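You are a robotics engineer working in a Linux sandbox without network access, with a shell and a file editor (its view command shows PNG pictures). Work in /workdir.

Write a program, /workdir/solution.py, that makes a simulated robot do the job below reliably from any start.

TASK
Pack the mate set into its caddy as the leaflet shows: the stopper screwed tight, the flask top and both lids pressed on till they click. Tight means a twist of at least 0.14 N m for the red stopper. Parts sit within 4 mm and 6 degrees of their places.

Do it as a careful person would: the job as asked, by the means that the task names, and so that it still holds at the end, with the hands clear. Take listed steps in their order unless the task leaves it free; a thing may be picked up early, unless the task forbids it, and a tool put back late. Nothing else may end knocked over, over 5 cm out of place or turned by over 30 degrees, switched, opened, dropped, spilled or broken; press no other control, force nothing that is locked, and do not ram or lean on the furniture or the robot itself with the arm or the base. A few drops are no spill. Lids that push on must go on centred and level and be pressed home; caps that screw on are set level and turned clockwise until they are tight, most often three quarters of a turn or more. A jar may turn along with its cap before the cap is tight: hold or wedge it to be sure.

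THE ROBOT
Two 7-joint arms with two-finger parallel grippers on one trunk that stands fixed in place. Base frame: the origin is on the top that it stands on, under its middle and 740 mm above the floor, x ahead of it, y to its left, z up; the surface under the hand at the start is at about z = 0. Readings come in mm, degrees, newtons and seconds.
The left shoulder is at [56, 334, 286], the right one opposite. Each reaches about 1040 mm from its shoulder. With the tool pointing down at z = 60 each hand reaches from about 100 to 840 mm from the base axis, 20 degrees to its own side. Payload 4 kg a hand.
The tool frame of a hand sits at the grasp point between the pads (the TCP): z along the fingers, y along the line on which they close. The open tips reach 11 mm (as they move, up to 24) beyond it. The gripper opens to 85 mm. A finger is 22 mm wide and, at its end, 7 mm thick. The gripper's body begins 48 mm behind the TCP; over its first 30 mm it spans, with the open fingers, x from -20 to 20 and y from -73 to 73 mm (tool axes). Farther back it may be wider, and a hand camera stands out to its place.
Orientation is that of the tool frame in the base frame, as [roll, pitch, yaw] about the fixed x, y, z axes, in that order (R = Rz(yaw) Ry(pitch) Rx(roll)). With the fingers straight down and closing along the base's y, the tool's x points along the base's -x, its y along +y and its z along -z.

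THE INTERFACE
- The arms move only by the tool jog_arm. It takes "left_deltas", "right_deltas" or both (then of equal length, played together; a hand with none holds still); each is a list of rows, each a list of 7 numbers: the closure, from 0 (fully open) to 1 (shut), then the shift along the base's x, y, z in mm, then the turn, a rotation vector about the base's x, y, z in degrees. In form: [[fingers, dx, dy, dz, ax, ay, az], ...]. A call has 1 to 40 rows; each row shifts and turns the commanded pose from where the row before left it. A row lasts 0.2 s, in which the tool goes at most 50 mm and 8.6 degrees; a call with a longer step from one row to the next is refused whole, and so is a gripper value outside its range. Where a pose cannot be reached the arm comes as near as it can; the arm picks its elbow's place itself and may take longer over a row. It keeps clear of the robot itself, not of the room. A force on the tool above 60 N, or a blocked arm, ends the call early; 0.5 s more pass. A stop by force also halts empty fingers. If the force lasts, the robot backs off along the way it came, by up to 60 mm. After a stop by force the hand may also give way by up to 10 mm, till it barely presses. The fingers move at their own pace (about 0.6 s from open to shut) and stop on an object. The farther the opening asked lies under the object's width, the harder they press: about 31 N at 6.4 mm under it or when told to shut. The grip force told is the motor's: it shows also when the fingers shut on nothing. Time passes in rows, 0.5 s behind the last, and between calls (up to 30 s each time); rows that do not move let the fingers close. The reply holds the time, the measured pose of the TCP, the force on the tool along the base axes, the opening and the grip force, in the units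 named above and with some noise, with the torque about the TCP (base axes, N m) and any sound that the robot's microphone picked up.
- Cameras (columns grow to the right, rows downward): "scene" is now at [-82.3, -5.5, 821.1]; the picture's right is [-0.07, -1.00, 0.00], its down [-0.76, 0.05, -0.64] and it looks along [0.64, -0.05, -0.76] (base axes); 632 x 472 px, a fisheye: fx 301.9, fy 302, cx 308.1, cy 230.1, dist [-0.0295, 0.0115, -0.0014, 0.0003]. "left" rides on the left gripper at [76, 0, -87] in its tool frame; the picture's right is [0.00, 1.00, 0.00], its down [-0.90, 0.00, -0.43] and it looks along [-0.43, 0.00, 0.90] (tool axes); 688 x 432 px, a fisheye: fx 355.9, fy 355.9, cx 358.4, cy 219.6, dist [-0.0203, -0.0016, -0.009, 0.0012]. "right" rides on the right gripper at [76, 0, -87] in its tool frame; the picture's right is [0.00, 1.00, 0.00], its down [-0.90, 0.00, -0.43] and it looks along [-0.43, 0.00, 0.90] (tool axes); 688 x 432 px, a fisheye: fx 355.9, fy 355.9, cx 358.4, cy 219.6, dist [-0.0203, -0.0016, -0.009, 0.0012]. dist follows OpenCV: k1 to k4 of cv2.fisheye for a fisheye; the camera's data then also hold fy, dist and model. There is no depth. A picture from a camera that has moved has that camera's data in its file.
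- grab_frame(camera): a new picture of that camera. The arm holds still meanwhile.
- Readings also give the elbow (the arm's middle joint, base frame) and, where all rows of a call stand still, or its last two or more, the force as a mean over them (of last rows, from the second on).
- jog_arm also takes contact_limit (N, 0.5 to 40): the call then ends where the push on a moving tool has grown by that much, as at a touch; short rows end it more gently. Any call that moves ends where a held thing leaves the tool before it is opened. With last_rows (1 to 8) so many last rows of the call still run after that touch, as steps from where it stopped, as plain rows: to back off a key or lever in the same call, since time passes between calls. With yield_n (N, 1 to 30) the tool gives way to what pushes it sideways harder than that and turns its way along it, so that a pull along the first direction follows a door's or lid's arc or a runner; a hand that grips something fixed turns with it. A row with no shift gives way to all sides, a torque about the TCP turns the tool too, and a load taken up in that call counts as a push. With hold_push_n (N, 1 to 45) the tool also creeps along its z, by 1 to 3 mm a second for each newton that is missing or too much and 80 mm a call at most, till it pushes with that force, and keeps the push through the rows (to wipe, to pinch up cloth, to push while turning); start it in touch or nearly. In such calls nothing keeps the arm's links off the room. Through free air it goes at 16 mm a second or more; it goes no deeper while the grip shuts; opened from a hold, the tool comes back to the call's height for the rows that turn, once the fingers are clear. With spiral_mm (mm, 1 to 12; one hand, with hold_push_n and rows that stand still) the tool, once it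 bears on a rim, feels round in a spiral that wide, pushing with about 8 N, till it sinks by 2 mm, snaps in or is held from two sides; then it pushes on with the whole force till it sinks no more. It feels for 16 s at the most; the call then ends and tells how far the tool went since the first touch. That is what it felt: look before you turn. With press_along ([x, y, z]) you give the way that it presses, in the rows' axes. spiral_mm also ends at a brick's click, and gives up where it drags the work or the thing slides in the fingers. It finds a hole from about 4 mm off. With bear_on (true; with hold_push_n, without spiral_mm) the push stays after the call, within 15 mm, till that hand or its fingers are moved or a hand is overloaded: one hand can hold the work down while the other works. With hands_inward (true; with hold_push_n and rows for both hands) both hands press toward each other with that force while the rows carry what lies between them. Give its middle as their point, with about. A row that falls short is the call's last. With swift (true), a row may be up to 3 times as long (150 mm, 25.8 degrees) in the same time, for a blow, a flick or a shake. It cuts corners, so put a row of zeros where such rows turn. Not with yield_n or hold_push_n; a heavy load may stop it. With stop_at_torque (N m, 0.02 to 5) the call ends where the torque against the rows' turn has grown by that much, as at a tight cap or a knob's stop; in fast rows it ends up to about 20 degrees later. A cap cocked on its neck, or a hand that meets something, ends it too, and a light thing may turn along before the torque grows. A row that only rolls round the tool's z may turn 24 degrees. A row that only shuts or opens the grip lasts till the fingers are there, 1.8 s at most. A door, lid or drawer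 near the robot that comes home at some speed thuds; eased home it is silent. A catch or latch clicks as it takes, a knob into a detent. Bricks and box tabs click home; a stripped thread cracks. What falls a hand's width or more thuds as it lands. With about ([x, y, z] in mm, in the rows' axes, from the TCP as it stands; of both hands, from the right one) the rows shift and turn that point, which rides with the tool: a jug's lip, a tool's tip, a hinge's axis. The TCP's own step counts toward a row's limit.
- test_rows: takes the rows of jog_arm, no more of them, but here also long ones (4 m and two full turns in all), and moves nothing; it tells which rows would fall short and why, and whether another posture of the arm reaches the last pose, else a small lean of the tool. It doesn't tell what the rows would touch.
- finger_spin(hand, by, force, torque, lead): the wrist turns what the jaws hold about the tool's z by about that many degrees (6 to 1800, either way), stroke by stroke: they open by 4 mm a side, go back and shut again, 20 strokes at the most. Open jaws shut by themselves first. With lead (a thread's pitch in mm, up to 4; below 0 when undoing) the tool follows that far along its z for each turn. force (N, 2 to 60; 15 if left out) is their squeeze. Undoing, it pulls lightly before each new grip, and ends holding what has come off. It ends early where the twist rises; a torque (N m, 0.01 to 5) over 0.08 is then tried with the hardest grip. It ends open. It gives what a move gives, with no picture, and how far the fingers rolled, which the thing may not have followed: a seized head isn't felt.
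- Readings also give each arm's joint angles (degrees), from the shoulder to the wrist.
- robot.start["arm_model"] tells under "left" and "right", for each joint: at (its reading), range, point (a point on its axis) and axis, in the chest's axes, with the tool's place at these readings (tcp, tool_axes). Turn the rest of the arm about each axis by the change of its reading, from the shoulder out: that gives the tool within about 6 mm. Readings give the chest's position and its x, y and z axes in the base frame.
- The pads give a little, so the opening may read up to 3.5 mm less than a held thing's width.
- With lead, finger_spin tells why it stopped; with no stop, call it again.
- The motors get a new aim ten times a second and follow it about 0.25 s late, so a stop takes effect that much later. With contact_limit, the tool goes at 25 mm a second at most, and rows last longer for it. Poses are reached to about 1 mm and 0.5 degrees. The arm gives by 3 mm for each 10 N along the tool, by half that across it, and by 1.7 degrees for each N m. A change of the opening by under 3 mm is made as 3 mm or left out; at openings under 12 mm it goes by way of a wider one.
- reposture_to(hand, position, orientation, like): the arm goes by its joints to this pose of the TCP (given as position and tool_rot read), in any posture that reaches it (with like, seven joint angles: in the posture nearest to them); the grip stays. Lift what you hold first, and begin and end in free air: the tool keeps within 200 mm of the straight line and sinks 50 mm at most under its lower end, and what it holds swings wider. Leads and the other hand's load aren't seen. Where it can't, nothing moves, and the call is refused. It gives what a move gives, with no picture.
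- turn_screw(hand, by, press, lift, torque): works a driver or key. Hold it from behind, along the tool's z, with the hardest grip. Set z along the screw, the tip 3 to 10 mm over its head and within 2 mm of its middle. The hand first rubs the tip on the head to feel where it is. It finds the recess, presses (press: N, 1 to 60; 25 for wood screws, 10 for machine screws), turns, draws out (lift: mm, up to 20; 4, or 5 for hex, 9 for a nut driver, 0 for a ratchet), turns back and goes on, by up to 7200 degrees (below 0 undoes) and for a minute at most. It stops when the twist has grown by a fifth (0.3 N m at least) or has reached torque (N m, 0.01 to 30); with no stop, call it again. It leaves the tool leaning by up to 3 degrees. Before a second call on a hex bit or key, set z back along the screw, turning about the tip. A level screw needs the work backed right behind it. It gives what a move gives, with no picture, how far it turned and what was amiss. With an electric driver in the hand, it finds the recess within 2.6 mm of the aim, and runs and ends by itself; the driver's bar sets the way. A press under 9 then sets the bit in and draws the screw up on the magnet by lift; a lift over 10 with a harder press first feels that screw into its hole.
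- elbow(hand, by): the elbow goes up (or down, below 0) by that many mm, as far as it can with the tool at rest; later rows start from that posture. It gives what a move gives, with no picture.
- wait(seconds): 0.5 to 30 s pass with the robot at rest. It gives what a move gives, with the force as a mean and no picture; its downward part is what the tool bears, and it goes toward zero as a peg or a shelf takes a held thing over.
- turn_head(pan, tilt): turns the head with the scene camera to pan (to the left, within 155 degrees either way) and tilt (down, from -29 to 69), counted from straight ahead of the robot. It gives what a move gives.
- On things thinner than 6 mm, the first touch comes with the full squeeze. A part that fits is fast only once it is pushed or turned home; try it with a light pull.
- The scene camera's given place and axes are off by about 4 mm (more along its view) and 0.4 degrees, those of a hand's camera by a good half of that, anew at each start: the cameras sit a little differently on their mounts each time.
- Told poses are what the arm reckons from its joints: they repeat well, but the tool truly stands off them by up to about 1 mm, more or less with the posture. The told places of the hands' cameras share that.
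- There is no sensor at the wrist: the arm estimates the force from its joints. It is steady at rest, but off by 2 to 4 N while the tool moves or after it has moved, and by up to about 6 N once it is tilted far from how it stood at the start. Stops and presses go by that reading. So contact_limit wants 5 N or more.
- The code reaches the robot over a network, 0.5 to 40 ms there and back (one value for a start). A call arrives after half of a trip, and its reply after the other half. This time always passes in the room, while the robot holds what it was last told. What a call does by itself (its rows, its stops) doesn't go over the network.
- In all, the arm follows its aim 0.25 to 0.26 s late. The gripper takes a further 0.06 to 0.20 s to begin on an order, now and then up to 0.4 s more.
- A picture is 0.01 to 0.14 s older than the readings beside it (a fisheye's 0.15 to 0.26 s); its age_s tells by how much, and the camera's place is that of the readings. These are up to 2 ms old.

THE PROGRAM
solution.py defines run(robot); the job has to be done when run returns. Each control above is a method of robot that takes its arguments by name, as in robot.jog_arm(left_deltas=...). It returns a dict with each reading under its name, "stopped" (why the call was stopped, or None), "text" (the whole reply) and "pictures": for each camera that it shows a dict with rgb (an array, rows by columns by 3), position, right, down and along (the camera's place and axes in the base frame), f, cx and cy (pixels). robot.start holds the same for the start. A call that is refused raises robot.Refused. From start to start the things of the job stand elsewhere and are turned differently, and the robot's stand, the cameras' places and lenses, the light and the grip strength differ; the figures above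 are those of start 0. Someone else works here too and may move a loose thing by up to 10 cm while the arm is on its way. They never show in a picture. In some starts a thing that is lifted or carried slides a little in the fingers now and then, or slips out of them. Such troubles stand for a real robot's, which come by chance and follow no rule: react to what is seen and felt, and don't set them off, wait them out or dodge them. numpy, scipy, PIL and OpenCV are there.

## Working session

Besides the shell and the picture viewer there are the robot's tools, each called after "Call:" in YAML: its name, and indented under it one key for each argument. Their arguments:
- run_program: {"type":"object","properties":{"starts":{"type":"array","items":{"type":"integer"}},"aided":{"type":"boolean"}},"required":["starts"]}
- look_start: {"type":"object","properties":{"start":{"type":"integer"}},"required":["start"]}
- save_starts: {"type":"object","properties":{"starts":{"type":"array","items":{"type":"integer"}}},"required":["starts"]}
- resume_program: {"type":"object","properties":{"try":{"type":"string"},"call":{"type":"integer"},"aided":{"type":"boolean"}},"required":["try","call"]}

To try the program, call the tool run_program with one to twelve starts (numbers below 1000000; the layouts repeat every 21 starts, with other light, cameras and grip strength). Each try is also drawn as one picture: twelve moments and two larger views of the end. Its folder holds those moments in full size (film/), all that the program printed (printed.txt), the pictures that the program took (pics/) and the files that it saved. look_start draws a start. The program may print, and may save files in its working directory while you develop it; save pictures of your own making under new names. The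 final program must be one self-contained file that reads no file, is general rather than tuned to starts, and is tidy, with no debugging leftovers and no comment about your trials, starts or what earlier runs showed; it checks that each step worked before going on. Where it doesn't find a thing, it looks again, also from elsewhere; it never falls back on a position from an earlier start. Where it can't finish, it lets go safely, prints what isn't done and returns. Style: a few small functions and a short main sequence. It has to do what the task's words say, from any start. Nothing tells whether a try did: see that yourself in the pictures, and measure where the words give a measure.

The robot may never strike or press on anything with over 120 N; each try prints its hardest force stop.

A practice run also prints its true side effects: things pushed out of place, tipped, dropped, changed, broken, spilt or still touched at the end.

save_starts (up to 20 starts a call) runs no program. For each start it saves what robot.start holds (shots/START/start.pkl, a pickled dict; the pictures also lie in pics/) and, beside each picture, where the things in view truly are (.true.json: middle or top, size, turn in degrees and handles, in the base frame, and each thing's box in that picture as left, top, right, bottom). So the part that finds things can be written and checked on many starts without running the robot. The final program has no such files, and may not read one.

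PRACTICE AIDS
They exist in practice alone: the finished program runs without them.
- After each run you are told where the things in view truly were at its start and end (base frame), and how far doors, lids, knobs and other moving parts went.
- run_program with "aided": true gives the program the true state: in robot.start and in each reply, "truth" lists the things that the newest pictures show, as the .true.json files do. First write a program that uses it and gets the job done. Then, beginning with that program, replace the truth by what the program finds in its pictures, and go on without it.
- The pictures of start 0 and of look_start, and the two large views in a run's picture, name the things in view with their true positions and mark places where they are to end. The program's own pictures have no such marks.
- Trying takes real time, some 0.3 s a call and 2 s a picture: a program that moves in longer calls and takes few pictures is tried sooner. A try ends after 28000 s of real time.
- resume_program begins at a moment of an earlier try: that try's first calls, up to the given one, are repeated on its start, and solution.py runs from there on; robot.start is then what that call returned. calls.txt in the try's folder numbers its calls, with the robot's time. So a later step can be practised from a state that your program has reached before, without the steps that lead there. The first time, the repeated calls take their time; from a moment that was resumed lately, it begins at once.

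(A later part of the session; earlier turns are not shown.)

```bash
cd /workdir && cat src/a_geom.py src/b_arm.py src/d_parts.py
```

```text
from collections import Counter, namedtuple
from contextlib import suppress
from functools import cached_property
from itertools import combinations, product

import cv2
import numpy as np
from scipy.sparse.csgraph import dijkstra
from scipy.spatial import cKDTree
from scipy.spatial.transform import Rotation

UP = np.array([0.0, 0.0, 1.0])


# ---------------------------------------------------------------- geometry (mm, degrees, 4 x 4 poses)

def norm(v):
    return np.linalg.norm(v, axis=-1)


def unit(v):
    return v / np.maximum(norm(v), 1e-9)[..., None]


def angle(a, b):
    return np.degrees(np.arccos(np.clip((unit(a) * unit(b)).sum(-1), -1, 1)))


def pose(position=(0, 0, 0), axes=np.eye(3)):
    position = np.asarray(position, float)
    out = np.zeros(np.broadcast_shapes(position.shape[:-1], axes.shape[:-2]) + (4, 4))
    out[..., :3, :3], out[..., :3, 3], out[..., 3, 3] = axes, position, 1
    return out


def turn(axis, degrees):
    """Poses that turn about the x, y or z axis (0, 1, 2)."""
    a, i, j = np.radians(degrees), (axis + 1) % 3, (axis + 2) % 3
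    out = np.zeros(np.shape(a) + (4, 4)) + np.eye(4)
    out[..., i, i] = out[..., j, j] = np.cos(a)
    out[..., j, i], out[..., i, j] = np.sin(a), -np.sin(a)
    return out


def upright(position, axis=UP):
    """The pose at a position whose z lies along an axis, by the shortest turn."""
    axis = unit(np.asarray(axis, float))
    heading = np.degrees(np.arctan2(axis[..., 1], axis[..., 0]))
    return pose(position) @ turn(2, heading) @ turn(1, angle(axis, UP)) @ turn(2, -heading)


def apply(poses, points):
    return np.asarray(points, float) @ np.swapaxes(poses[..., :3, :3], -1, -2) + poses[..., None, :3, 3]


def shifted(poses, by):
    return pose(by) @ poses


def about(pivot, motion):
    """The same motion, with its turn made about a point."""
    return pose(pivot) @ motion @ pose(-pivot)


def step_between(a, b):
    """The shift and the rotation vector that lead from one pose to another."""
    return np.r_[b[:3, 3] - a[:3, 3], Rotation.from_matrix(b[:3, :3] @ a[:3, :3].T).as_rotvec(degrees=True)]


def grid(*ranges):
    return [a.ravel() for a in np.meshgrid(*ranges, indexing="ij")]


class Solid:
    """A box (three half sizes) or a cylinder (radius, half height) around a pose."""

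    def __init__(self, place, half, margin=0.0):
        self.place, self.half, self.margin = place, np.array(half, float), margin

    def distance(self, points):
        local = np.abs((points - self.place[:3, 3]) @ self.place[:3, :3])
        sides = [local[..., 0], local[..., 1]] if len(self.half) == 3 else [np.hypot(local[..., 0], local[..., 1])]
        gaps = [side - half for side, half in zip(sides + [local[..., 2]], self.half)]
        outside = np.sqrt(sum(np.maximum(gap, 0) ** 2 for gap in gaps))
        return outside + np.minimum(np.maximum.reduce(gaps), 0) - self.margin


def rod(a, b, radius, margin=0.0):
    a, b = np.asarray(a, float), np.asarray(b, float)
    return Solid(upright((a + b) / 2, b - a), (radius, norm(b - a) / 2), margin)


def clearance(centres, radii, solids, table=0.0):
    """The least gap between each set of balls and the solids or the table; exact up to 60 mm."""
    flat = centres.reshape(-1, 3)
    gaps, squares, widest = flat[:, 2] - table, (flat * flat).sum(1), np.max(radii)
    for solid in solids:
        middle = solid.place[:3, 3]
        near = squares - flat @ (2 * middle) < (norm(solid.half) + solid.margin + widest + 60) ** 2 - middle @ middle
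        gaps[near] = np.minimum(gaps[near], solid.distance(flat[near]))
    return (gaps.reshape(centres.shape[:-1]) - radii).min(-1)


def shortfall(have, want):
    return np.maximum(0, want - have)


# ---------------------------------------------------------------- the arm's shape and reach

OPEN = 85.0
CAMERA = pose((76, 0, -87), np.array([[0, 1, 0], [-0.9026, 0, -0.4305], [-0.4305, 0, 0.9026]]).T)
TWISTS = np.array([0.0, -25, 25, -50, 50, -80, 80])


def tip_reach(width):
    """How far the finger tips stand beyond the TCP at an opening."""
    return np.sqrt(57.15 ** 2 - (width / 2 - 5) ** 2) - 32.1


def hand_balls(width):
    """Balls (x, y, z, radius in the tool frame) that fill the gripper and its camera."""
    y, z = width / 2, tip_reach(width)
    knuckle = np.array([55 + 8 * min(1, width / 40), -63 - width * 0.28])
    half = [(x, y + 3.5, z - back, 3.5) for x in (-8, 0, 8) for back in (3, 10, 18, 26, 34)]
    half += [(x, y + 8, z - back, 5) for x in (-3, 3) for back in (11, 20, 30)]
    half += [(x, y + out, z - back, 8) for x in (-7, 7) for out, back in ((8, 44), (23, 50))]
    half += [(x, *(knuckle * t + (1 - t) * np.array([y + 24, z - 50])), 9) for x in (-6, 6) for t in (0.35, 0.7, 1)]
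    half += [(x, 8 + y / 2, -60, 11) for x in (-9, 9)] + [(0, 24, -82, 21), (0, 45, -82, 14)]
    half += [(-44, 9, -94, 15), (-44, 9, -112, 15), (80, 8, -100, 19), (62, 30, -152, 20)]
    middle = [(-8, 0, -60, 12), (8, 0, -60, 12), (0, 0, -118, 38), (0, 0, -145, 42)]
    middle += [(50, 0, -113, 12), (62, 0, -152, 20)]
    return np.array(half + [(x, -y, z, r) for x, y, z, r in half] + middle)


def wrap(degrees):
    return (degrees + 180) % 360 - 180


class Linkage:
    """An arm whose joints, when all read zero, turn about z, y, z, y, z, y and z."""

    def __init__(self, start, side):
        model, chest = start["arm_model"][side], pose(start["chest position"], np.array(start["chest axes"]).T)
        self.low, self.high = np.array(model["range"]).T
        points, axes, back = [], [], chest
        for point, axis, reading in zip(model["point"], unit(np.array(model["axis"])), model["at"]):
            points.append(apply(back, [point])[0])
            axes.append(back[:3, :3] @ axis)
            undo = Rotation.from_rotvec(-reading * axis, degrees=True).as_matrix()
            back = back @ pose(point, undo) @ pose(-np.array(point))
        tool = back @ pose(model["tcp"], np.array(model["tool_axes"]).T)
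        self.signs = np.sign(np.sum(axes, 1))
        self.shoulder = np.r_[points[0][:2], points[1][2]]
        self.links = np.diff([self.shoulder, points[2], points[3], points[5]], axis=0)
        self.tool = pose(tool[:3, 3] - points[5], np.round(tool[:3, :3]))

    def frames(self, joints):
        """The elbow's and the wrist's place and the tool's pose."""
        a = np.moveaxis(joints * self.signs, -1, 0)
        upper = pose(self.shoulder) @ turn(2, a[0]) @ turn(1, a[1]) @ pose(self.links[0]) @ turn(2, a[2])
        elbow = upper @ pose(self.links[1])
        wrist = elbow @ turn(1, a[3]) @ pose(self.links[2])
        return elbow[..., :3, 3], wrist[..., :3, 3], wrist @ turn(2, a[4]) @ turn(1, a[5]) @ turn(2, a[6]) @ self.tool

    def solve(self, tools, twist):
        """Joint angles for tool poses, given joint 3 and with joint 6 above zero; NaN where there are none."""
        hand = tools @ np.linalg.inv(self.tool)
        goal, (first, second, third) = hand[..., :3, 3] - self.shoulder, self.links
        roll = turn(2, twist * self.signs[2])
        upper = first @ roll[..., :3, :3] + second
        with np.errstate(invalid="ignore"):
            span = (norm(goal) ** 2 - norm(upper) ** 2 - third @ third) / 2 - upper[..., 1] * third[1]
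            a4 = np.degrees(np.arctan2(upper[..., 0], upper[..., 2])
                            + np.arccos(span / third[2] / norm(upper[..., ::2])))
            arm = pose(first) @ roll @ pose(second) @ turn(1, a4) @ pose(third)
            tip = arm[..., :3, 3]
            a2 = np.degrees(np.arctan2(-tip[..., 0], tip[..., 2]) + np.arccos(goal[..., 2] / norm(tip[..., ::2])))
        arm = turn(1, a2) @ arm
        a1 = np.degrees(np.arctan2(goal[..., 1], goal[..., 0]) - np.arctan2(arm[..., 1, 3], arm[..., 0, 3]))
        rest = np.swapaxes((turn(2, a1) @ arm)[..., :3, :3], -1, -2) @ hand[..., :3, :3]
        a5 = np.degrees(np.arctan2(rest[..., 1, 2], rest[..., 0, 2]))
        a6 = np.degrees(np.arccos(np.clip(rest[..., 2, 2], -1, 1)))
        a7 = np.degrees(np.arctan2(rest[..., 2, 1], -rest[..., 2, 0]))
        return wrap(np.stack(np.broadcast_arrays(a1, a2, twist * self.signs[2], a4, a5, a6, a7), -1) * self.signs)

    def slack(self, joints):
        """Degrees left to the nearest joint limit; below zero where a posture can't be had."""
        return np.nan_to_num(np.minimum(joints - self.low, self.high - joints).min(-1), nan=-1.0)

    def limb_balls(self, joints):
        elbow, wrist, tool = self.frames(joints)
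        flange = tool[..., :3, 3] - 185 * tool[..., :3, 2]
        spans = [(self.shoulder, elbow, 8), (elbow, wrist, 7), (wrist, flange, 4)]
        centres = [a + (b - a) * step / n for a, b, n in spans for step in range(1, n + 1)]
        radii = np.array([54] * 6 + [62, 68, 58] + [48] * 4 + [50, 56, 52, 46, 44, 44], float)
        return np.stack(centres, -2), radii, tool


# ---------------------------------------------------------------- the things

PAINTS = {  # hue and saturation, each from and to
    "red": (-20, 11, 0.42, 1), "brown": (13, 27, 0.42, 0.85), "orange": (23, 34, 0.57, 1), "gold": (32, 47, 0.68, 1),
    "green": (64, 135, 0.39, 1), "blue": (170, 235, 0.17, 1), "table": (62, 130, 0.12, 0.3),
    "white": (-60, 55, 0, 0.22), "steel": (-60, 55, 0, 0.33)}
TABLE_COLOUR = np.array([0.935, 1, 0.79])
BOARD = 8.0


def layer(paint):
    """The number of a paint's layer in a view's maps."""
    return 8 + list(PAINTS).index(paint)


def circle(radius, spacing=2.5):
    """Points on a circle round the z axis, and their tangents."""
    a = np.linspace(0, 2 * np.pi, max(8, int(2 * np.pi * radius / spacing)), endpoint=False)
    return radius * np.c_[np.cos(a), np.sin(a), 0 * a], np.c_[-np.sin(a), np.cos(a), 0 * a]


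def polyline(corners, spacing):
    """Points along a line through corners, and their tangents."""
    corners = np.array(corners, float)
    sides = [np.linspace(a, b, int(norm(b - a) / spacing))[1:-1] for a, b in zip(corners, corners[1:])]
    return np.vstack(sides), unit(np.vstack([np.gradient(side, axis=0) for side in sides]))


def joined(pieces):
    return tuple(np.concatenate(column) for column in zip(*pieces))


def evenly(count, *columns):
    """So many rows of the columns, spread evenly."""
    return [column[np.linspace(0, len(column) - 1, count).round().astype(int)] for column in columns]


class Thing:
    """Something on the table. Its key is a point within its main paint; a plain one shows no other paint."""

    place, lost, missed, packed, hunches = None, False, (), False, np.zeros((0, 4, 4))
    plain, thin, guesses = False, False, 5000

    @property
    def middle(self):
        return apply(self.place, [UP * self.height / 2])[0]

    def stances(self):
        """The ways in which it may rest, by the height of its key."""
        return [turn(2, np.arange(0, 360, 10))]

    def patterns(self, eyes):
        """For each eye: a turn that faces it, edge points, their tangents, painted spots, their paints,
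        and spots beside it."""
        edges, paints = evenly(150, *self.outline(None)), np.full(len(self.spots), layer(self.paint))
        return np.eye(4), *(column[None] for column in (*edges, self.spots, paints, self.beside))

    def likelihood(self, places, under):
        """How likely it is to rest in each of these places (0 to 1), with things up to so high under it."""
        return 1.0

    def hull(self):
        return apply(self.place, self.outline(None)[0])


class Caddy(Thing):
    HALF = np.array([148.0, 55.0, 23.0])
    POCKETS = {"flask": (-108, 8, 29.9), "green tin": (-36, 12, 26.9), "white tin": (30, 16, 22.8),
               "gourd": (102, 6, 34.2), "straw": (-2, -38, 6.8), "brush": (58, -38, 5.3)}
    name, paint, height, radius, key, plain = "caddy", "brown", 46.0, 55.0, UP * 46, True
    spots = np.stack(grid(np.linspace(-140, 140, 9), (-47, 0, 47), [46.0]), -1)
    beside = np.stack(grid((-175, 175), (-40, 0, 40), [23.0]), -1)

    def solids(self):
        return [Solid(self.place @ pose(UP * self.HALF[2]), self.HALF)]

    def hull(self):
        return np.r_[super().hull(), super().hull() * (1, 1, 0)]

    def outline(self, eye):
        pieces = [polyline(self.HALF * [(-1, -1, 0), (1, -1, 0), (1, 1, 0), (-1, 1, 0), (-1, -1, 0)], 4)]
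        pieces += [(circle(r)[0] + (x, y, 0), circle(r)[1]) for x, y, r in self.POCKETS.values()]
        points, tangents = joined(pieces)
        return points + UP * self.height, tangents


class Cloth(Thing):
    """A heap of cloth, known by the cells of the floor plan that it covers low down and high up."""

    name, paint, plain = "cloth", "blue", True

    def __init__(self, low=(), high=()):
        self.low, self.boxes, self.place = low, [], pose() if len(low) > 100 else None
        for cells, top, fringe in ((low, 45, 8), (high, 115, 28)):
            if len(cells) > 100:
                middle, size, heading = cv2.minAreaRect(np.float32(cells[:, :2]))
                self.boxes.append(Solid(pose((*middle, 0)) @ turn(2, heading), (*(np.array(size) / 2 - fringe), top)))

    def solids(self):
        return self.boxes

    def hull(self):
        return np.r_[self.low, self.low + UP * 40]


class Leaflet(Thing):
    """A board that leans back over its foot plate."""

    FACE = pose((0, -20, 132)) @ turn(0, 60)
    name, paint, height, radius, key, guesses = "leaflet", "white", 265.0, 100.0, np.array([0, 15.0, 195]), 16000
    spots = np.r_[apply(FACE, np.stack(grid(np.linspace(-200, 200, 7), (-40, 20, 80, 140), [0.0]), -1)),
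                  np.stack(grid(np.linspace(-195, 195, 5), [80], [2.0]), -1)]
    beside = np.stack(grid((-170, -60, 60, 170), [-125], [0.0]), -1)

    def solids(self):
        return [Solid(self.place @ self.FACE, (210, 153, 3), 3), Solid(self.place, (210, 96, 4), 3),
                Solid(self.place @ pose((0, 30, 50)), (135, 60, 50)),
                Solid(self.place @ pose((0, 40, 110)), (135, 35, 60))]

    def outline(self, eye):
        foot, top, back = ([(x, y, z) for x in (-210, 210)] for y, z in ((-96, 2), (56, 264), (96, 2)))
        return polyline([foot[0], foot[1], top[1], top[0], foot[0], back[0], back[1], foot[1]], 6)


class Part(Thing):
    """A round part, all told as (radius, height) from its foot: its profile, the circles that show on it and
    circles on which its paints lie, the main paint first. Its bands are the heights between which it may be held."""

    fallen, tips, overturning = 90, (), 0.85

    def __init__(self, name, key, bands, profile, rings, coats):
        self.name, self.key, self.bands, self.profile = name, UP * key, bands, np.array(profile, float)
        self.radius, self.height = self.profile.max(0)
        self.rings, self.coats, self.paint, self.thin = rings, coats, next(iter(coats)), bool(self.radius < 10)
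        eyes = apply(pose(UP * self.height / 2) @ turn(1, np.arange(5, 180, 10)), [UP * 400])[:, 0]
        looks = [evenly(48, *self.outline(eye)) + evenly(12, *self.painted(eye)) + evenly(10, self.around(eye))
                 for eye in eyes]
        self.templates = [np.array(column) for column in zip(*looks)]

    def radius_at(self, z):
        return np.interp(z, self.profile[:, 1], self.profile[:, 0], left=0, right=0)

    def solids(self, place=None):
        place = self.place if place is None else place
        radii, heights = self.profile.T
        wide = radii > 0.86 * self.radius
        spans = [(self.radius, heights[wide].min(), heights[wide].max()), (radii[~wide].max(initial=0), 0, self.height)]
        return [Solid(place @ pose(UP * (low + high) / 2), (r, (high - low) / 2)) for r, low, high in spans if r]

    def balls(self, place):
        heights = np.linspace(2, self.height - 2, 2 + int(self.height / 16))
        rims = [circle(max(r - 2, 0.1), 12)[0] + UP * z for z, r in zip(heights, self.radius_at(heights))]
        return np.c_[apply(place, np.vstack(rims)), np.full(sum(map(len, rims)), 2.0)]

    def gap(self, points):
        """How far points in its own frame lie outside it."""
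        corners = np.r_[[(0, 0)], self.profile, [(0, self.height)]]
        skin = np.vstack([np.linspace(a, b, 2 + int(norm(b - a))) for a, b in zip(corners, corners[1:])])
        flat = np.stack([norm(points[..., :2]), points[..., 2]], -1)
        return cKDTree(skin).query(flat)[0] * np.sign(flat[..., 0] - self.radius_at(flat[..., 1]) + 1e-6)

    def shows(self, points, eye):
        rays = points[:, None] + unit(eye - points)[:, None] * (1.5 * 1.3 ** np.arange(18))[:, None]
        return (norm(rays[..., :2]) >= self.radius_at(rays[..., 2]) - 0.3).all(1)

    def outline(self, eye):
        """The edge points that an eye sees, with their tangents; all in the part's own frame."""
        pieces = [(circle(r)[0] + UP * z, circle(r)[1]) for r, z in self.rings]
        radii, heights = self.profile.T
        slopes = np.diff(radii) / np.diff(heights)
        grazed = np.arccos(np.clip((radii[:-1] + slopes * (eye[2] - heights[:-1])) / max(norm(eye[:2]), 1e-6), -1, 1))
        for k, a in enumerate(grazed):
            corner = np.array([*self.profile[k], a])
            spans = [(corner, np.array([*self.profile[k + 1], a]))] if 0 < a < np.pi and abs(slopes[k]) < 2 else []
            if k and tuple(self.profile[k]) not in self.rings and abs(slopes[k - 1:k + 1]).max() < 2:
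                spans.append((corner, np.array([*self.profile[k], grazed[k - 1]])))
            for start, end in spans:
                count = int(round(norm((end - start) * (1, 1, radii[k])) / 2.2))
                shares = (np.arange(count)[:, None] + [[[0.5]], [[0.51]]]) / max(count, 1)
                r, z, off = (start + (end - start) * shares).T
                for a in np.arctan2(eye[1], eye[0]) + np.array([off, -off]):
                    points = np.stack([r * np.cos(a), r * np.sin(a), z], -1)
                    pieces.append((points[:, 0], unit(points[:, 1] - points[:, 0])))
        points, tangents = joined(pieces)
        return points[self.shows(points, eye)], tangents[self.shows(points, eye)]

    def painted(self, eye):
        """The painted spots that face an eye, and their paints."""
        rings = [(circle(r, 6)[0] + UP * z, paint) for paint, coat in self.coats.items() for r, z in coat]
        spots, paints = joined((ring, np.full(len(ring), layer(paint))) for ring, paint in rings)
        wall = norm(spots[:, :2]) > self.radius_at(spots[:, 2]) - 0.5
        rank = self.shows(spots, eye) * 1 + (~wall | (angle(spots * (1, 1, 0), eye) < 62))
        return spots[rank == rank.max()], paints[rank == rank.max()]

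    def around(self, eye):
        """Spots that an eye sees just beside the main paint."""
        ring = circle(self.radius + 7, 3)[0] + self.key
        sights = ring[:, None] + unit(eye - ring)[:, None] * np.arange(-150, 150, 2)[:, None]
        return ring[np.min([solid.distance(sights) for solid in self.solids(np.eye(4))], (0, 2)) > 4]

    def patterns(self, eyes):
        bins = np.minimum(angle(eyes - UP * self.height / 2, UP) // 10, 17).astype(int)
        return turn(2, np.degrees(np.arctan2(eyes[:, 1], eyes[:, 0]))), *(column[bins] for column in self.templates)

    def hull(self):
        return self.balls(self.place)[:, :3]

    def lowest(self, places):
        slants = np.stack([-norm(places[..., :2, 2]), places[..., 2, 2]], -1)
        return places[..., 2, 3] + (slants @ self.profile.T).min(-1)

    def likelihood(self, places, under):
        afloat = np.maximum(np.abs(self.lowest(places) - under / 2) - under / 2 - 1, 0)
        tilts, odds = ((4, 12), (1, 0.8)) if self.thin else ((22, 35, 60, 105, 120), (1, 0.9, 1, 1, self.overturning))
        return np.interp(angle(places[..., :3, 2], UP), tilts, odds) / (1 + (afloat / 6) ** 2)

    def stances(self):
        headings = turn(2, np.arange(0, 360, 20 if self.height < 120 else 12))
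        ways = [turn(1, [0]), headings @ turn(1, self.fallen)] + ([turn(1, [180])] if self.height < 60 else [])
        return [shifted(way, UP * (BOARD / 2 - self.lowest(way[0]))) for way in ways]

    def askew(self, seat):
        """Poses in which it may get stuck at a seat."""
        shifts, axes = np.random.default_rng(0).normal(0, 1, (2, 4000, 3))
        return seat @ upright(UP * (self.height / 2 + 10) + 8 * shifts, UP + axes) @ pose(-UP * self.height / 2)


class Lid(Part):
    """A lid with a knob. Once fallen over it leans on the knob; from the tilts in tips it falls back upright."""

    fallen, tips, wall = 144, (35, 55), 3.0

    def __init__(self, paint, r):
        super().__init__(f"{paint} lid", 12, [(14, 26.5), (0, 13.75)],
                         [(r, 0), (r, 13.75), (8, 13.85), (8, 26), (6.7, 28)],
                         [(r, 0), (r - self.wall, 0), (r, 13.75), (6.7, 28)],
                         {paint: [(r - 7, 13.9), (r, 7), (r - 12, 0)], "brown": [(2, 28)]})


class Cup(Part):
    """The flask top. Once overturned it shows the floor of its hollow."""

    BORE, DEPTH, overturning = 25.3, 46.5, 1.0

    def __init__(self):
        super().__init__("flask top", 53, [(12, 49.5)], [(29, 0), (29, 49.75), (26, 53)],
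                         [(29, 0), (29, 49.75), (26, 53), (self.BORE, 0), (self.BORE, self.DEPTH)],
                         {"steel": [(29, 45), (19, 53), (8, 53), (27, 0), (15, self.DEPTH)]})

    def shows(self, points, eye):
        at_mouth = points + (eye - points) * points[:, 2:] / (points[:, 2:] - min(eye[2], -1e-3))
        within = np.maximum(norm(points[:, :2]), norm(at_mouth[:, :2])) < self.BORE + 0.01
        return super().shows(points, eye) | (within & (points[:, 2] <= self.DEPTH) & (eye[2] < 0))


def make_parts():
    return [
        Lid("green", 27), Lid("white", 23), Cup(),
        Part("flask", 75, [(40, 140)],
             [(27, 0), (29, 2), (29, 140), (25, 140.1), (25, 146.75), (19, 149), (19, 165)],
             [(27, 0), (29, 140), (25, 146.75), (19, 165), (14.75, 165)],
             {"blue": [(29, z) for z in (12, 70, 128)], "white": [(19, 157)]}),
        Part("stopper", 21, [(13.6, 29)],
             [(12, 0), (14, 2), (14, 13.5), (17.7, 13.6), (17.7, 29)], [(12, 0), (17.7, 13.6), (17.7, 29)],
             {"red": [(17.7, 21), (11, 29)], "white": [(7, 0)]}),
        Part("green tin", 45, [(30, 89.5)],
             [(25.25, 0), (26, 2.75), (26, 89.5), (23.5, 89.6), (23.5, 100)],
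             [(25.25, 0), (26, 89.5), (23.5, 100)], {"green": [(26, z) for z in (12, 45, 78)]}),
        Part("white tin", 37, [(25, 74)],
             [(21, 0), (22, 2.5), (22, 74), (19.5, 74.1), (19.5, 85)], [(21, 0), (22, 74), (19, 85)],
             {"white": [(22, 12), (22, 38), (22, 64), (10, 85)]}),
        Part("gourd", 30, [(64, 78), (21, 35)],
             [(20, 0), (28.5, 8), (32, 17), (33.3, 28), (31.8, 40), (30, 52), (27, 64.25), (26.5, 78)],
             [(20, 0), (27, 64.25), (26.5, 78), (21.75, 78)], {"brown": [(32, 17), (31.8, 40), (30, 52)]}),
        Part("straw", 123, [(114, 133)],
             [(6, 0), (6, 32.5), (3.5, 35.5), (3.5, 112), (5.7, 114), (5.7, 133), (3.5, 135), (3.5, 168)],
             [(6, 0), (5.7, 114), (5.7, 133), (3.5, 168)],
             {"gold": [(0.1, z) for z in (117, 121, 125, 147, 154, 161)]}),
        Part("brush", 130, [(114, 147)],
             [(4.5, 0), (4.5, 49.5), (1.5, 49.6), (1.5, 108), (5.75, 114), (5.75, 147.5), (4.5, 150)],
             [(4.5, 49.5), (4.5, 150)], {"orange": [(5.75, z) for z in (118, 130, 143)]}),
    ]
```

Call:
run_program:
  starts: [163,164,165,166,168,169,170,171,172,173,174,175]
  aided: true

```text
start 163: the program ran to its end; ended at 942 s after 520 calls; force stops 0; side effects: none; picture: runs/043_start163/film.png
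truly, at the start (base frame, mm): mate caddy middle [496.0, 79.0, 23.0], turned -41.0 degrees; blue flask middle [194.0, -95.0, 91.0], turned 151.0 degrees; green yerba tin middle [643.0, 240.0, 50.0], turned -81.0 degrees; white sugar tin middle [722.0, 504.0, 43.0], turned 78.0 degrees; small gourd middle [359.0, -50.0, 47.0], turned 6.0 degrees; metal straw middle [675.0, 384.0, 92.0], turned 40.0 degrees; straw brush middle [720.0, 419.0, 83.0], turned 40.0 degrees; red stopper middle [418.0, -127.0, 23.0], turned -171.0 degrees; flask top middle [238.0, 18.0, 33.0], turned 49.0 degrees; green tin lid middle [817.0, 313.0, 22.0], turned 19.0 degrees; white tin lid middle [737.0, 205.0, 22.0], turned 106.0 degrees; mate set leaflet middle [402.0, 402.0, 133.0], turned 47.0 degrees; tin board middle [753.0, 338.0, 19.0], turned 40.0 degrees; flask board middle [318.0, -107.0, 4.0], turned 63.0 degrees
truly, at the end (base frame, mm): mate caddy middle [496.0, 79.0, 23.0], turned -41.0 degrees; blue flask middle [419.0, 156.0, 95.0], turned -161.0 degrees; green yerba tin middle [477.0, 112.0, 62.0], turned -62.0 degrees; white sugar tin middle [530.0, 71.0, 55.0], turned 29.0 degrees; small gourd middle [577.0, 17.0, 51.0], turned -10.0 degrees; metal straw middle [470.0, 52.0, 96.0], turned 5.0 degrees; straw brush middle [514.0, 13.0, 87.0], turned 32.0 degrees; flask top middle [419.0, 156.0, 179.0], turned 125.0 degrees; green tin lid middle [477.0, 112.0, 116.0], turned -142.0 degrees; white tin lid middle [530.0, 71.0, 101.0], turned 83.0 degrees; mate set leaflet middle [402.0, 402.0, 133.0], turned 47.0 degrees
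Setback: the brush doesn't seem to sit right
Setback: the brush doesn't seem to sit right
The mate set is packed.
clock 942 real 1733 cpu 102 calls 520 pics 102 MB 219

start 164: the program ran to its end; ended at 1226 s after 611 calls; force stops 0; side effects: none; picture: runs/043_start164/film.png
truly, at the start (base frame, mm): mate caddy middle [495.0, 184.0, 23.0], turned -106.0 degrees; blue flask middle [920.0, 143.0, 91.0], turned -80.0 degrees; green yerba tin middle [315.0, 160.0, 58.0], turned -159.0 degrees; white sugar tin middle [341.0, 47.0, 43.0], turned -57.0 degrees; small gourd middle [758.0, 198.0, 47.0], turned 6.0 degrees; metal straw middle [258.0, 108.0, 92.0], turned 174.0 degrees; straw brush middle [201.0, 117.0, 83.0], turned 173.0 degrees; red stopper middle [778.0, 284.0, 23.0], turned 140.0 degrees; flask top middle [948.0, 52.0, 31.0], turned 106.0 degrees; green tin lid middle [137.0, 140.0, 22.0], turned -27.0 degrees; white tin lid middle [296.0, 270.0, 22.0], turned 174.0 degrees; mate set leaflet middle [540.0, -100.0, 133.0], turned 180.0 degrees; tin board middle [237.0, 196.0, 19.0], turned 174.0 degrees
truly, at the end (base frame, mm): mate caddy middle [495.0, 184.0, 23.0], turned -106.0 degrees; blue flask middle [534.0, 286.0, 95.0], turned -142.0 degrees; green yerba tin middle [518.0, 215.0, 62.0], turned 68.0 degrees; white sugar tin middle [503.0, 152.0, 55.0], turned -32.0 degrees; small gourd middle [474.0, 86.0, 51.0], turned 144.0 degrees; metal straw middle [459.0, 198.0, 96.0], turned -176.0 degrees; straw brush middle [441.0, 137.0, 87.0], turned 154.0 degrees; flask top middle [534.0, 286.0, 179.0], turned -177.0 degrees; green tin lid middle [518.0, 215.0, 116.0], turned -68.0 degrees; white tin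 lid middle [503.0, 152.0, 101.0], turned 153.0 degrees
Setback: the gourd slipped out of the fingers
Setback: the gourd slipped out of the fingers
Setback: the brush doesn't seem to sit right
The mate set is packed.
clock 1226 real 2105 cpu 164 calls 611 pics 112 MB 230

start 165: the program ran to its end; ended at 1092 s after 563 calls; force stops 0; side effects: none; picture: runs/043_start165/film.png
truly, at the start (base frame, mm): mate caddy middle [572.0, 124.0, 23.0], turned 49.0 degrees; blue flask middle [316.0, 32.0, 91.0], turned -110.0 degrees; green yerba tin middle [614.0, 335.0, 58.0], turned -46.0 degrees; white sugar tin middle [792.0, 392.0, 51.0], turned 102.0 degrees; small gourd middle [428.0, -61.0, 47.0], turned 116.0 degrees; metal straw middle [654.0, 378.0, 92.0], turned 45.0 degrees; straw brush middle [696.0, 417.0, 83.0], turned 45.0 degrees; red stopper middle [410.0, -203.0, 18.0], turned -141.0 degrees; flask top middle [333.0, -102.0, 35.0], turned -57.0 degrees; green tin lid middle [883.0, 352.0, 20.0], turned 22.0 degrees; white tin lid middle [779.0, 257.0, 22.0], turned 48.0 degrees; mate set leaflet middle [405.0, 385.0, 133.0], turned 52.0 degrees; flask board middle [317.0, -72.0, 4.0], turned 39.0 degrees
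truly, at the end (base frame, mm): mate caddy middle [572.0, 124.0, 23.0], turned 49.0 degrees; blue flask middle [494.0, 48.0, 95.0], turned -120.0 degrees; green yerba tin middle [540.0, 104.0, 62.0], turned 116.0 degrees; white sugar tin middle [581.0, 157.0, 55.0], turned 141.0 degrees; small gourd middle [635.0, 204.0, 51.0], turned 102.0 degrees; metal straw middle [598.0, 97.0, 96.0], turned 16.0 degrees; straw brush middle [639.0, 142.0, 87.0], turned 23.0 degrees; flask top middle [494.0, 48.0, 179.0], turned -41.0 degrees; green tin lid middle [540.0, 104.0, 116.0], turned -110.0 degrees; white tin lid middle [581.0, 157.0, 101.0], turned 29.0 degrees; mate set leaflet middle [405.0, 385.0, 133.0], turned 52.0 degrees
Setback: the white lid slipped out of the fingers
Setback: the gourd slipped out of the fingers
Setback: the gourd doesn't seem to sit right
The mate set is packed.
clock 1092 real 1926 cpu 139 calls 563 pics 106 MB 238

start 166: the program ran to its end; ended at 1132 s after 548 calls; force stops 0; side effects: none; picture: runs/043_start166/film.png
truly, at the start (base frame, mm): mate caddy middle [532.0, 193.0, 23.0], turned 72.0 degrees; blue flask middle [868.0, -53.0, 29.0], turned 1.0 degrees; green yerba tin middle [379.0, 279.0, 50.0], turned -71.0 degrees; white sugar tin middle [158.0, 145.0, 51.0], turned -111.0 degrees; small gourd middle [718.0, 76.0, 43.0], turned 74.0 degrees; metal straw middle [266.0, 81.0, 92.0], turned -176.0 degrees; straw brush middle [209.0, 79.0, 83.0], turned -176.0 degrees; red stopper middle [916.0, 341.0, 18.0], turned 170.0 degrees; flask top middle [766.0, 286.0, 35.0], turned -134.0 degrees; green tin lid middle [165.0, 287.0, 20.0], turned -46.0 degrees; white tin lid middle [254.0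, 232.0, 22.0], turned 26.0 degrees; mate set leaflet middle [477.0, -106.0, 133.0], turned 176.0 degrees; tin board middle [231.0, 163.0, 19.0], turned -176.0 degrees
truly, at the end (base frame, mm): mate caddy middle [532.0, 193.0, 23.0], turned 72.0 degrees; blue flask middle [491.0, 94.0, 95.0], turned -47.0 degrees; green yerba tin middle [511.0, 161.0, 62.0], turned 84.0 degrees; white sugar tin middle [527.0, 227.0, 55.0], turned 86.0 degrees; small gourd middle [558.0, 292.0, 51.0], turned 102.0 degrees; metal straw middle [567.0, 179.0, 96.0], turned -149.0 degrees; straw brush middle [585.0, 238.0, 87.0], turned -129.0 degrees; flask top middle [491.0, 94.0, 179.0], turned -168.0 degrees; green tin lid middle [511.0, 161.0, 116.0], turned 41.0 degrees; white tin lid middle [527.0, 227.0, 101.0], turned 0.0 degrees
Setback: the straw doesn't seem to sit right
The mate set is packed.
clock 1132 real 2124 cpu 191 calls 548 pics 96 MB 217

start 168: the program ran to its end; ended at 1117 s after 548 calls; force stops 0; side effects: none; picture: runs/043_start168/film.png
truly, at the start (base frame, mm): mate caddy middle [537.0, 64.0, 23.0], turned -70.0 degrees; blue flask middle [185.0, -81.0, 91.0], turned -81.0 degrees; green yerba tin middle [733.0, 330.0, 58.0], turned 45.0 degrees; white sugar tin middle [824.0, 487.0, 22.0], turned -47.0 degrees; small gourd middle [350.0, -20.0, 47.0], turned -38.0 degrees; metal straw middle [654.0, 378.0, 92.0], turned 45.0 degrees; straw brush middle [696.0, 417.0, 83.0], turned 45.0 degrees; red stopper middle [394.0, -231.0, 18.0], turned 47.0 degrees; flask top middle [414.0, -82.0, 35.0], turned -56.0 degrees; green tin lid middle [863.0, 337.0, 22.0], turned 170.0 degrees; white tin lid middle [663.0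, 174.0, 14.0], turned 131.0 degrees; mate set leaflet middle [342.0, 342.0, 133.0], turned 54.0 degrees; flask board middle [316.0, -90.0, 4.0], turned 42.0 degrees; tin board middle [735.0, 339.0, 19.0], turned 45.0 degrees
truly, at the end (base frame, mm): mate caddy middle [537.0, 64.0, 23.0], turned -70.0 degrees; blue flask middle [507.0, 166.0, 95.0], turned -24.0 degrees; green yerba tin middle [536.0, 101.0, 62.0], turned 68.0 degrees; white sugar tin middle [564.0, 41.0, 55.0], turned 64.0 degrees; small gourd middle [579.0, -30.0, 51.0], turned -26.0 degrees; metal straw middle [500.0, 53.0, 96.0], turned 12.0 degrees; straw brush middle [520.0, -3.0, 87.0], turned 4.0 degrees; flask top middle [507.0, 166.0, 179.0], turned -18.0 degrees; green tin lid middle [536.0, 101.0, 116.0], turned -88.0 degrees; white tin lid middle [564.0, 41.0, 101.0], turned 117.0 degrees; mate set leaflet middle [342.0, 342.0, 133.0], turned 54.0 degrees
Setback: the flask top isn't where it was
The mate set is packed.
clock 1118 real 2029 cpu 198 calls 548 pics 102 MB 225

start 169: the program ran to its end; ended at 911 s after 470 calls; force stops 0; side effects: none; picture: runs/043_start169/film.png
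truly, at the start (base frame, mm): mate caddy middle [538.0, -187.0, 23.0], turned -49.0 degrees; blue flask middle [298.0, -574.0, 29.0], turned -82.0 degrees; green yerba tin middle [506.0, 31.0, 58.0], turned 174.0 degrees; white sugar tin middle [503.0, 148.0, 51.0], turned -95.0 degrees; small gourd middle [482.0, -429.0, 47.0], turned 38.0 degrees; metal straw middle [445.0, 91.0, 92.0], turned 87.0 degrees; straw brush middle [451.0, 148.0, 83.0], turned 86.0 degrees; red stopper middle [667.0, -559.0, 18.0], turned -69.0 degrees; flask top middle [559.0, -539.0, 35.0], turned -147.0 degrees; green tin lid middle [654.0, 202.0, 19.0], turned -10.0 degrees; white tin lid middle [599.0, 29.0, 22.0], turned -30.0 degrees; flask board middle [527.0, -508.0, 4.0], turned 94.0 degrees; mate set leaflet middle [263.0, -223.0, 133.0], turned 88.0 degrees; tin board middle [531.0, 116.0, 19.0], turned 87.0 degrees
truly, at the end (base frame, mm): mate caddy middle [538.0, -188.0, 23.0], turned -49.0 degrees; blue flask middle [473.0, -102.0, 95.0], turned -157.0 degrees; green yerba tin middle [524.0, -153.0, 62.0], turned 145.0 degrees; white sugar tin middle [570.0, -200.0, 55.0], turned -107.0 degrees; small gourd middle [609.0, -262.0, 51.0], turned 61.0 degrees; metal straw middle [507.0, -211.0, 96.0], turned 52.0 degrees; straw brush middle [546.0, -256.0, 87.0], turned 61.0 degrees; flask top middle [473.0, -102.0, 179.0], turned -92.0 degrees; green tin lid middle [524.0, -153.0, 116.0], turned -9.0 degrees; white tin lid middle [570.0, -200.0, 101.0], turned -114.0 degrees; sky-blue t-shirt middle [384.0, -773.0, 32.0], its own corners (two of the hem, then the upper outer ends) [[380.0, -694.0, 1.0], [388.0, -766.0, 1.0], [286.0, -822.0, 1.0], [461.0, -718.0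, 1.0]], the middle of its top edge [362.0, -857.0, 5.0], 20% lying open
The mate set is packed.
clock 911 real 1687 cpu 101 calls 470 pics 88 MB 217

start 170: the program ran to its end; ended at 1076 s after 531 calls; force stops 0; side effects: none; picture: runs/043_start170/film.png
truly, at the start (base frame, mm): mate caddy middle [520.0, 239.0, 23.0], turned -40.0 degrees; blue flask middle [812.0, 180.0, 91.0], turned -145.0 degrees; green yerba tin middle [287.0, 183.0, 58.0], turned 175.0 degrees; white sugar tin middle [76.0, 186.0, 22.0], turned -93.0 degrees; small gourd middle [652.0, 74.0, 31.0], turned 117.0 degrees; metal straw middle [259.0, 105.0, 92.0], turned 175.0 degrees; straw brush middle [202.0, 113.0, 83.0], turned 175.0 degrees; red stopper middle [741.0, 252.0, 23.0], turned 97.0 degrees; flask top middle [952.0, 285.0, 31.0], turned 159.0 degrees; green tin lid middle [241.0, 271.0, 22.0], turned 139.0 degrees; white tin lid middle [323.0, 267.0, 22.0], turned -102.0 degrees; mate set leaflet middle [413.0, -86.0, 133.0], turned 171.0 degrees; tin board middle [237.0, 192.0, 19.0], turned 175.0 degrees
truly, at the end (base frame, mm): mate caddy middle [520.0, 239.0, 23.0], turned -40.0 degrees; blue flask middle [442.0, 314.0, 95.0], turned 173.0 degrees; green yerba tin middle [500.0, 271.0, 62.0], turned 108.0 degrees; white sugar tin middle [554.0, 232.0, 55.0], turned 111.0 degrees; small gourd middle [603.0, 178.0, 51.0], turned 126.0 degrees; metal straw middle [493.0, 211.0, 96.0], turned -145.0 degrees; straw brush middle [539.0, 170.0, 87.0], turned 175.0 degrees; flask top middle [442.0, 314.0, 179.0], turned 90.0 degrees; green tin lid middle [500.0, 271.0, 116.0], turned 64.0 degrees; white tin lid middle [554.0, 232.0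, 101.0], turned -100.0 degrees
Setback: the brush doesn't seem to sit right
The mate set is packed.
clock 1076 real 1922 cpu 172 calls 531 pics 98 MB 222

start 171: the program ran to its end; ended at 1103 s after 589 calls; force stops 0; side effects: none; picture: runs/043_start171/film.png
truly, at the start (base frame, mm): mate caddy middle [594.0, -208.0, 23.0], turned -103.0 degrees; blue flask middle [617.0, -435.0, 91.0], turned 120.0 degrees; green yerba tin middle [425.0, -68.0, 50.0], turned -6.0 degrees; white sugar tin middle [516.0, 283.0, 22.0], turned -6.0 degrees; small gourd middle [393.0, -416.0, 44.0], turned -101.0 degrees; metal straw middle [445.0, 80.0, 92.0], turned 90.0 degrees; straw brush middle [448.0, 137.0, 83.0], turned 90.0 degrees; red stopper middle [568.0, -538.0, 23.0], turned 94.0 degrees; flask top middle [663.0, -576.0, 31.0], turned 134.0 degrees; green tin lid middle [632.0, 222.0, 19.0], turned 100.0 degrees; white tin lid middle [509.0, 41.0, 22.0], turned 179.0 degrees; flask board middle [530.0, -490.0, 4.0], turned 90.0 degrees; sky-blue t-shirt middle [384.0, -773.0, 32.0], its own corners (two of the hem, then the upper outer ends) [[380.0, -694.0, 1.0], [388.0, -766.0, 1.0], [286.0, -822.0, 1.0], [461.0, -718.0, 1.0]], the middle of its top edge [362.0, -857.0, 5.0], 20% lying open; tin board middle [530.0, 110.0, 19.0], turned 90.0 degrees; mate set leaflet middle [248.0, -215.0, 133.0], turned 89.0 degrees
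truly, at the end (base frame, mm): mate caddy middle [594.0, -208.0, 23.0], turned -104.0 degrees; blue flask middle [628.0, -104.0, 95.0], turned 146.0 degrees; green yerba tin middle [615.0, -176.0, 62.0], turned -37.0 degrees; white sugar tin middle [603.0, -241.0, 55.0], turned -174.0 degrees; small gourd middle [576.0, -309.0, 51.0], turned -30.0 degrees; metal straw middle [559.0, -197.0, 96.0], turned 64.0 degrees; straw brush middle [543.0, -254.0, 87.0], turned 44.0 degrees; flask top middle [628.0, -104.0, 179.0], turned 178.0 degrees; green tin lid middle [615.0, -176.0, 116.0], turned 30.0 degrees; white tin lid middle [603.0, -241.0, 101.0], turned 146.0 degrees; sky-blue t-shirt middle [384.0, -773.0, 32.0], its own corners (two of the hem, then the upper outer ends) [[380.0, -694.0, 1.0], [388.0, -766.0, 1.0], [286.0, -822.0, 1.0], [461.0, -718.0, 1.0]], the middle of its top edge [362.0, -857.0, 5.0], 20% lying open
Setback: the brush doesn't seem to sit right
Setback: the brush doesn't seem to sit right
Setback: the brush isn't where it was
Setback: the brush doesn't seem to sit right
The mate set is packed.
clock 1103 real 1930 cpu 139 calls 589 pics 112 MB 219

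start 172: the program ran to its end; ended at 997 s after 536 calls; force stops 0; side effects: none; picture: runs/043_start172/film.png
truly, at the start (base frame, mm): mate caddy middle [436.0, -15.0, 23.0], turned 30.0 degrees; blue flask middle [357.0, -374.0, 91.0], turned -131.0 degrees; green yerba tin middle [401.0, 239.0, 58.0], turned 8.0 degrees; white sugar tin middle [402.0, 356.0, 51.0], turned -145.0 degrees; small gourd middle [339.0, -223.0, 47.0], turned 79.0 degrees; metal straw middle [341.0, 306.0, 92.0], turned 80.0 degrees; straw brush middle [353.0, 362.0, 83.0], turned 80.0 degrees; red stopper middle [543.0, -280.0, 23.0], turned 18.0 degrees; flask top middle [473.0, -378.0, 35.0], turned 90.0 degrees; green tin lid middle [562.0, 402.0, 19.0], turned 46.0 degrees; white tin lid middle [498.0, 198.0, 20.0], turned -54.0 degrees; flask board middle [427.0, -287.0, 4.0], turned 84.0 degrees; tin board middle [430.0, 321.0, 19.0], turned 80.0 degrees; mate set leaflet middle [164.0, 48.0, 133.0], turned 91.0 degrees
truly, at the end (base frame, mm): mate caddy middle [436.0, -15.0, 23.0], turned 30.0 degrees; blue flask middle [340.0, -63.0, 95.0], turned -77.0 degrees; green yerba tin middle [400.0, -23.0, 62.0], turned 169.0 degrees; white sugar tin middle [454.0, 13.0, 55.0], turned -63.0 degrees; small gourd middle [522.0, 42.0, 51.0], turned 106.0 degrees; metal straw middle [453.0, -50.0, 96.0], turned 45.0 degrees; straw brush middle [505.0, -18.0, 87.0], turned 60.0 degrees; flask top middle [340.0, -63.0, 179.0], turned 149.0 degrees; green tin lid middle [400.0, -23.0, 116.0], turned -48.0 degrees; white tin lid middle [454.0, 13.0, 101.0], turned -51.0 degrees; sky-blue t-shirt middle [284.0, -573.0, 32.0], its own corners (two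 of the hem, then the upper outer ends) [[280.0, -494.0, 1.0], [288.0, -566.0, 1.0], [186.0, -622.0, 1.0], [361.0, -518.0, 1.0]], the middle of its top edge [262.0, -657.0, 5.0], 20% lying open
Setback: the straw has slid in the fingers
Setback: the brush doesn't seem to sit right
The mate set is packed.
clock 997 real 1836 cpu 109 calls 536 pics 101 MB 230

start 173: the program ran to its end; ended at 1146 s after 592 calls; force stops 0; side effects: none; picture: runs/043_start173/film.png
truly, at the start (base frame, mm): mate caddy middle [433.0, -37.0, 23.0], turned -148.0 degrees; blue flask middle [758.0, -276.0, 91.0], turned -112.0 degrees; green yerba tin middle [261.0, 170.0, 58.0], turned 49.0 degrees; white sugar tin middle [-25.0, 141.0, 22.0], turned -135.0 degrees; small gourd middle [555.0, -303.0, 47.0], turned 23.0 degrees; metal straw middle [190.0, 87.0, 92.0], turned 138.0 degrees; straw brush middle [149.0, 127.0, 83.0], turned 138.0 degrees; red stopper middle [696.0, -236.0, 23.0], turned 22.0 degrees; flask top middle [714.0, -145.0, 33.0], turned -119.0 degrees; green tin lid middle [385.0, 179.0, 18.0], turned 120.0 degrees; white tin lid middle [228.0, 26.0, 20.0], turned 108.0 degrees; mate set leaflet middle [268.0, -256.0, 133.0], turned 136.0 degrees; flask board middle [670.0, -270.0, 4.0], turned 153.0 degrees; tin board middle [225.0, 170.0, 19.0], turned 138.0 degrees
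truly, at the end (base frame, mm): mate caddy middle [433.0, -37.0, 23.0], turned -148.0 degrees; blue flask middle [529.0, 13.0, 95.0], turned -65.0 degrees; green yerba tin middle [471.0, -28.0, 62.0], turned -108.0 degrees; white sugar tin middle [416.0, -67.0, 55.0], turned -165.0 degrees; small gourd middle [349.0, -97.0, 51.0], turned 55.0 degrees; metal straw middle [413.0, -4.0, 96.0], turned 107.0 degrees; straw brush middle [362.0, -36.0, 87.0], turned 107.0 degrees; flask top middle [529.0, 13.0, 179.0], turned -120.0 degrees; green tin lid middle [471.0, -28.0, 116.0], turned 97.0 degrees; white tin lid middle [416.0, -67.0, 101.0], turned 125.0 degrees
Setback: the green tin isn't where it was
Setback: the brush doesn't seem to sit right
The mate set is packed.
clock 1146 real 2087 cpu 160 calls 592 pics 110 MB 233

start 174: the program ran to its end; ended at 1052 s after 550 calls; force stops 0; side effects: none; picture: runs/043_start174/film.png
truly, at the start (base frame, mm): mate caddy middle [615.0, -215.0, 23.0], turned -110.0 degrees; blue flask middle [685.0, -704.0, 29.0], turned 17.0 degrees; green yerba tin middle [456.0, -48.0, 50.0], turned 48.0 degrees; white sugar tin middle [523.0, 194.0, 51.0], turned 44.0 degrees; small gourd middle [390.0, -494.0, 43.0], turned -37.0 degrees; metal straw middle [464.0, 90.0, 92.0], turned 88.0 degrees; straw brush middle [469.0, 147.0, 83.0], turned 88.0 degrees; red stopper middle [490.0, -451.0, 23.0], turned 146.0 degrees; flask top middle [664.0, -434.0, 32.0], turned -92.0 degrees; green tin lid middle [646.0, 226.0, 20.0], turned -2.0 degrees; white tin lid middle [599.0, 96.0, 22.0], turned 43.0 degrees; tin board middle [550.0, 117.0, 19.0], turned 88.0 degrees; mate set leaflet middle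 [257.0, -215.0, 133.0], turned 93.0 degrees; flask board middle [530.0, -490.0, 4.0], turned 90.0 degrees
truly, at the end (base frame, mm): mate caddy middle [615.0, -215.0, 23.0], turned -110.0 degrees; blue flask middle [660.0, -115.0, 95.0], turned 121.0 degrees; green yerba tin middle [639.0, -185.0, 62.0], turned -20.0 degrees; white sugar tin middle [620.0, -249.0, 55.0], turned 8.0 degrees; small gourd middle [584.0, -312.0, 51.0], turned -5.0 degrees; metal straw middle [580.0, -201.0, 96.0], turned 64.0 degrees; straw brush middle [560.0, -256.0, 87.0], turned 55.0 degrees; flask top middle [660.0, -115.0, 179.0], turned -38.0 degrees; green tin lid middle [639.0, -185.0, 116.0], turned -57.0 degrees; white tin lid middle [620.0, -249.0, 101.0], turned 8.0 degrees; sky-blue t-shirt middle [384.0, -773.0, 32.0], its own corners (two of the hem, then the upper outer ends) [[380.0, -694.0, 1.0], [388.0, -766.0, 1.0], [286.0, -822.0, 1.0], [461.0, -718.0, 1.0]], the middle of its top edge [362.0, -857.0, 5.0], 20% lying open
The mate set is packed.
clock 1052 real 1834 cpu 142 calls 550 pics 102 MB 218

start 175: the program ran to its end; ended at 852 s after 458 calls; force stops 0; side effects: none; picture: runs/043_start175/film.png
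truly, at the start (base frame, mm): mate caddy middle [509.0, -72.0, 23.0], turned -115.0 degrees; blue flask middle [655.0, -376.0, 91.0], turned 69.0 degrees; green yerba tin middle [415.0, 104.0, 50.0], turned -47.0 degrees; white sugar tin middle [215.0, 185.0, 51.0], turned -62.0 degrees; small gourd middle [530.0, -333.0, 43.0], turned 172.0 degrees; metal straw middle [176.0, 94.0, 92.0], turned 128.0 degrees; straw brush middle [143.0, 141.0, 83.0], turned 127.0 degrees; red stopper middle [591.0, -253.0, 23.0], turned 91.0 degrees; flask top middle [755.0, -277.0, 35.0], turned 30.0 degrees; green tin lid middle [105.0, 196.0, 22.0], turned -64.0 degrees; white tin lid middle [320.0, 205.0, 22.0], turned -4.0 degrees; mate set leaflet middle [226.0, -210.0, 133.0], turned 140.0 degrees; tin board middle [225.0, 170.0, 19.0], turned 128.0 degrees; flask board middle [650.0, -255.0, 4.0], turned 135.0 degrees
truly, at the end (base frame, mm): mate caddy middle [510.0, -72.0, 23.0], turned -115.0 degrees; blue flask middle [564.0, 23.0, 95.0], turned 100.0 degrees; green yerba tin middle [537.0, -44.0, 62.0], turned 72.0 degrees; white sugar tin middle [512.0, -106.0, 55.0], turned -98.0 degrees; small gourd middle [473.0, -167.0, 51.0], turned -141.0 degrees; metal straw middle [476.0, -54.0, 96.0], turned 93.0 degrees; straw brush middle [451.0, -107.0, 87.0], turned 61.0 degrees; red stopper middle [564.0, 23.0, 179.0], turned -84.0 degrees; flask top middle [564.0, 23.0, 179.0], turned 70.0 degrees; green tin lid middle [537.0, -44.0, 116.0], turned -123.0 degrees; white tin lid middle [512.0, -106.0, 101.0], turned -39.0 degrees
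The mate set is packed.
clock 852 real 1616 cpu 100 calls 458 pics 88 MB 218
```

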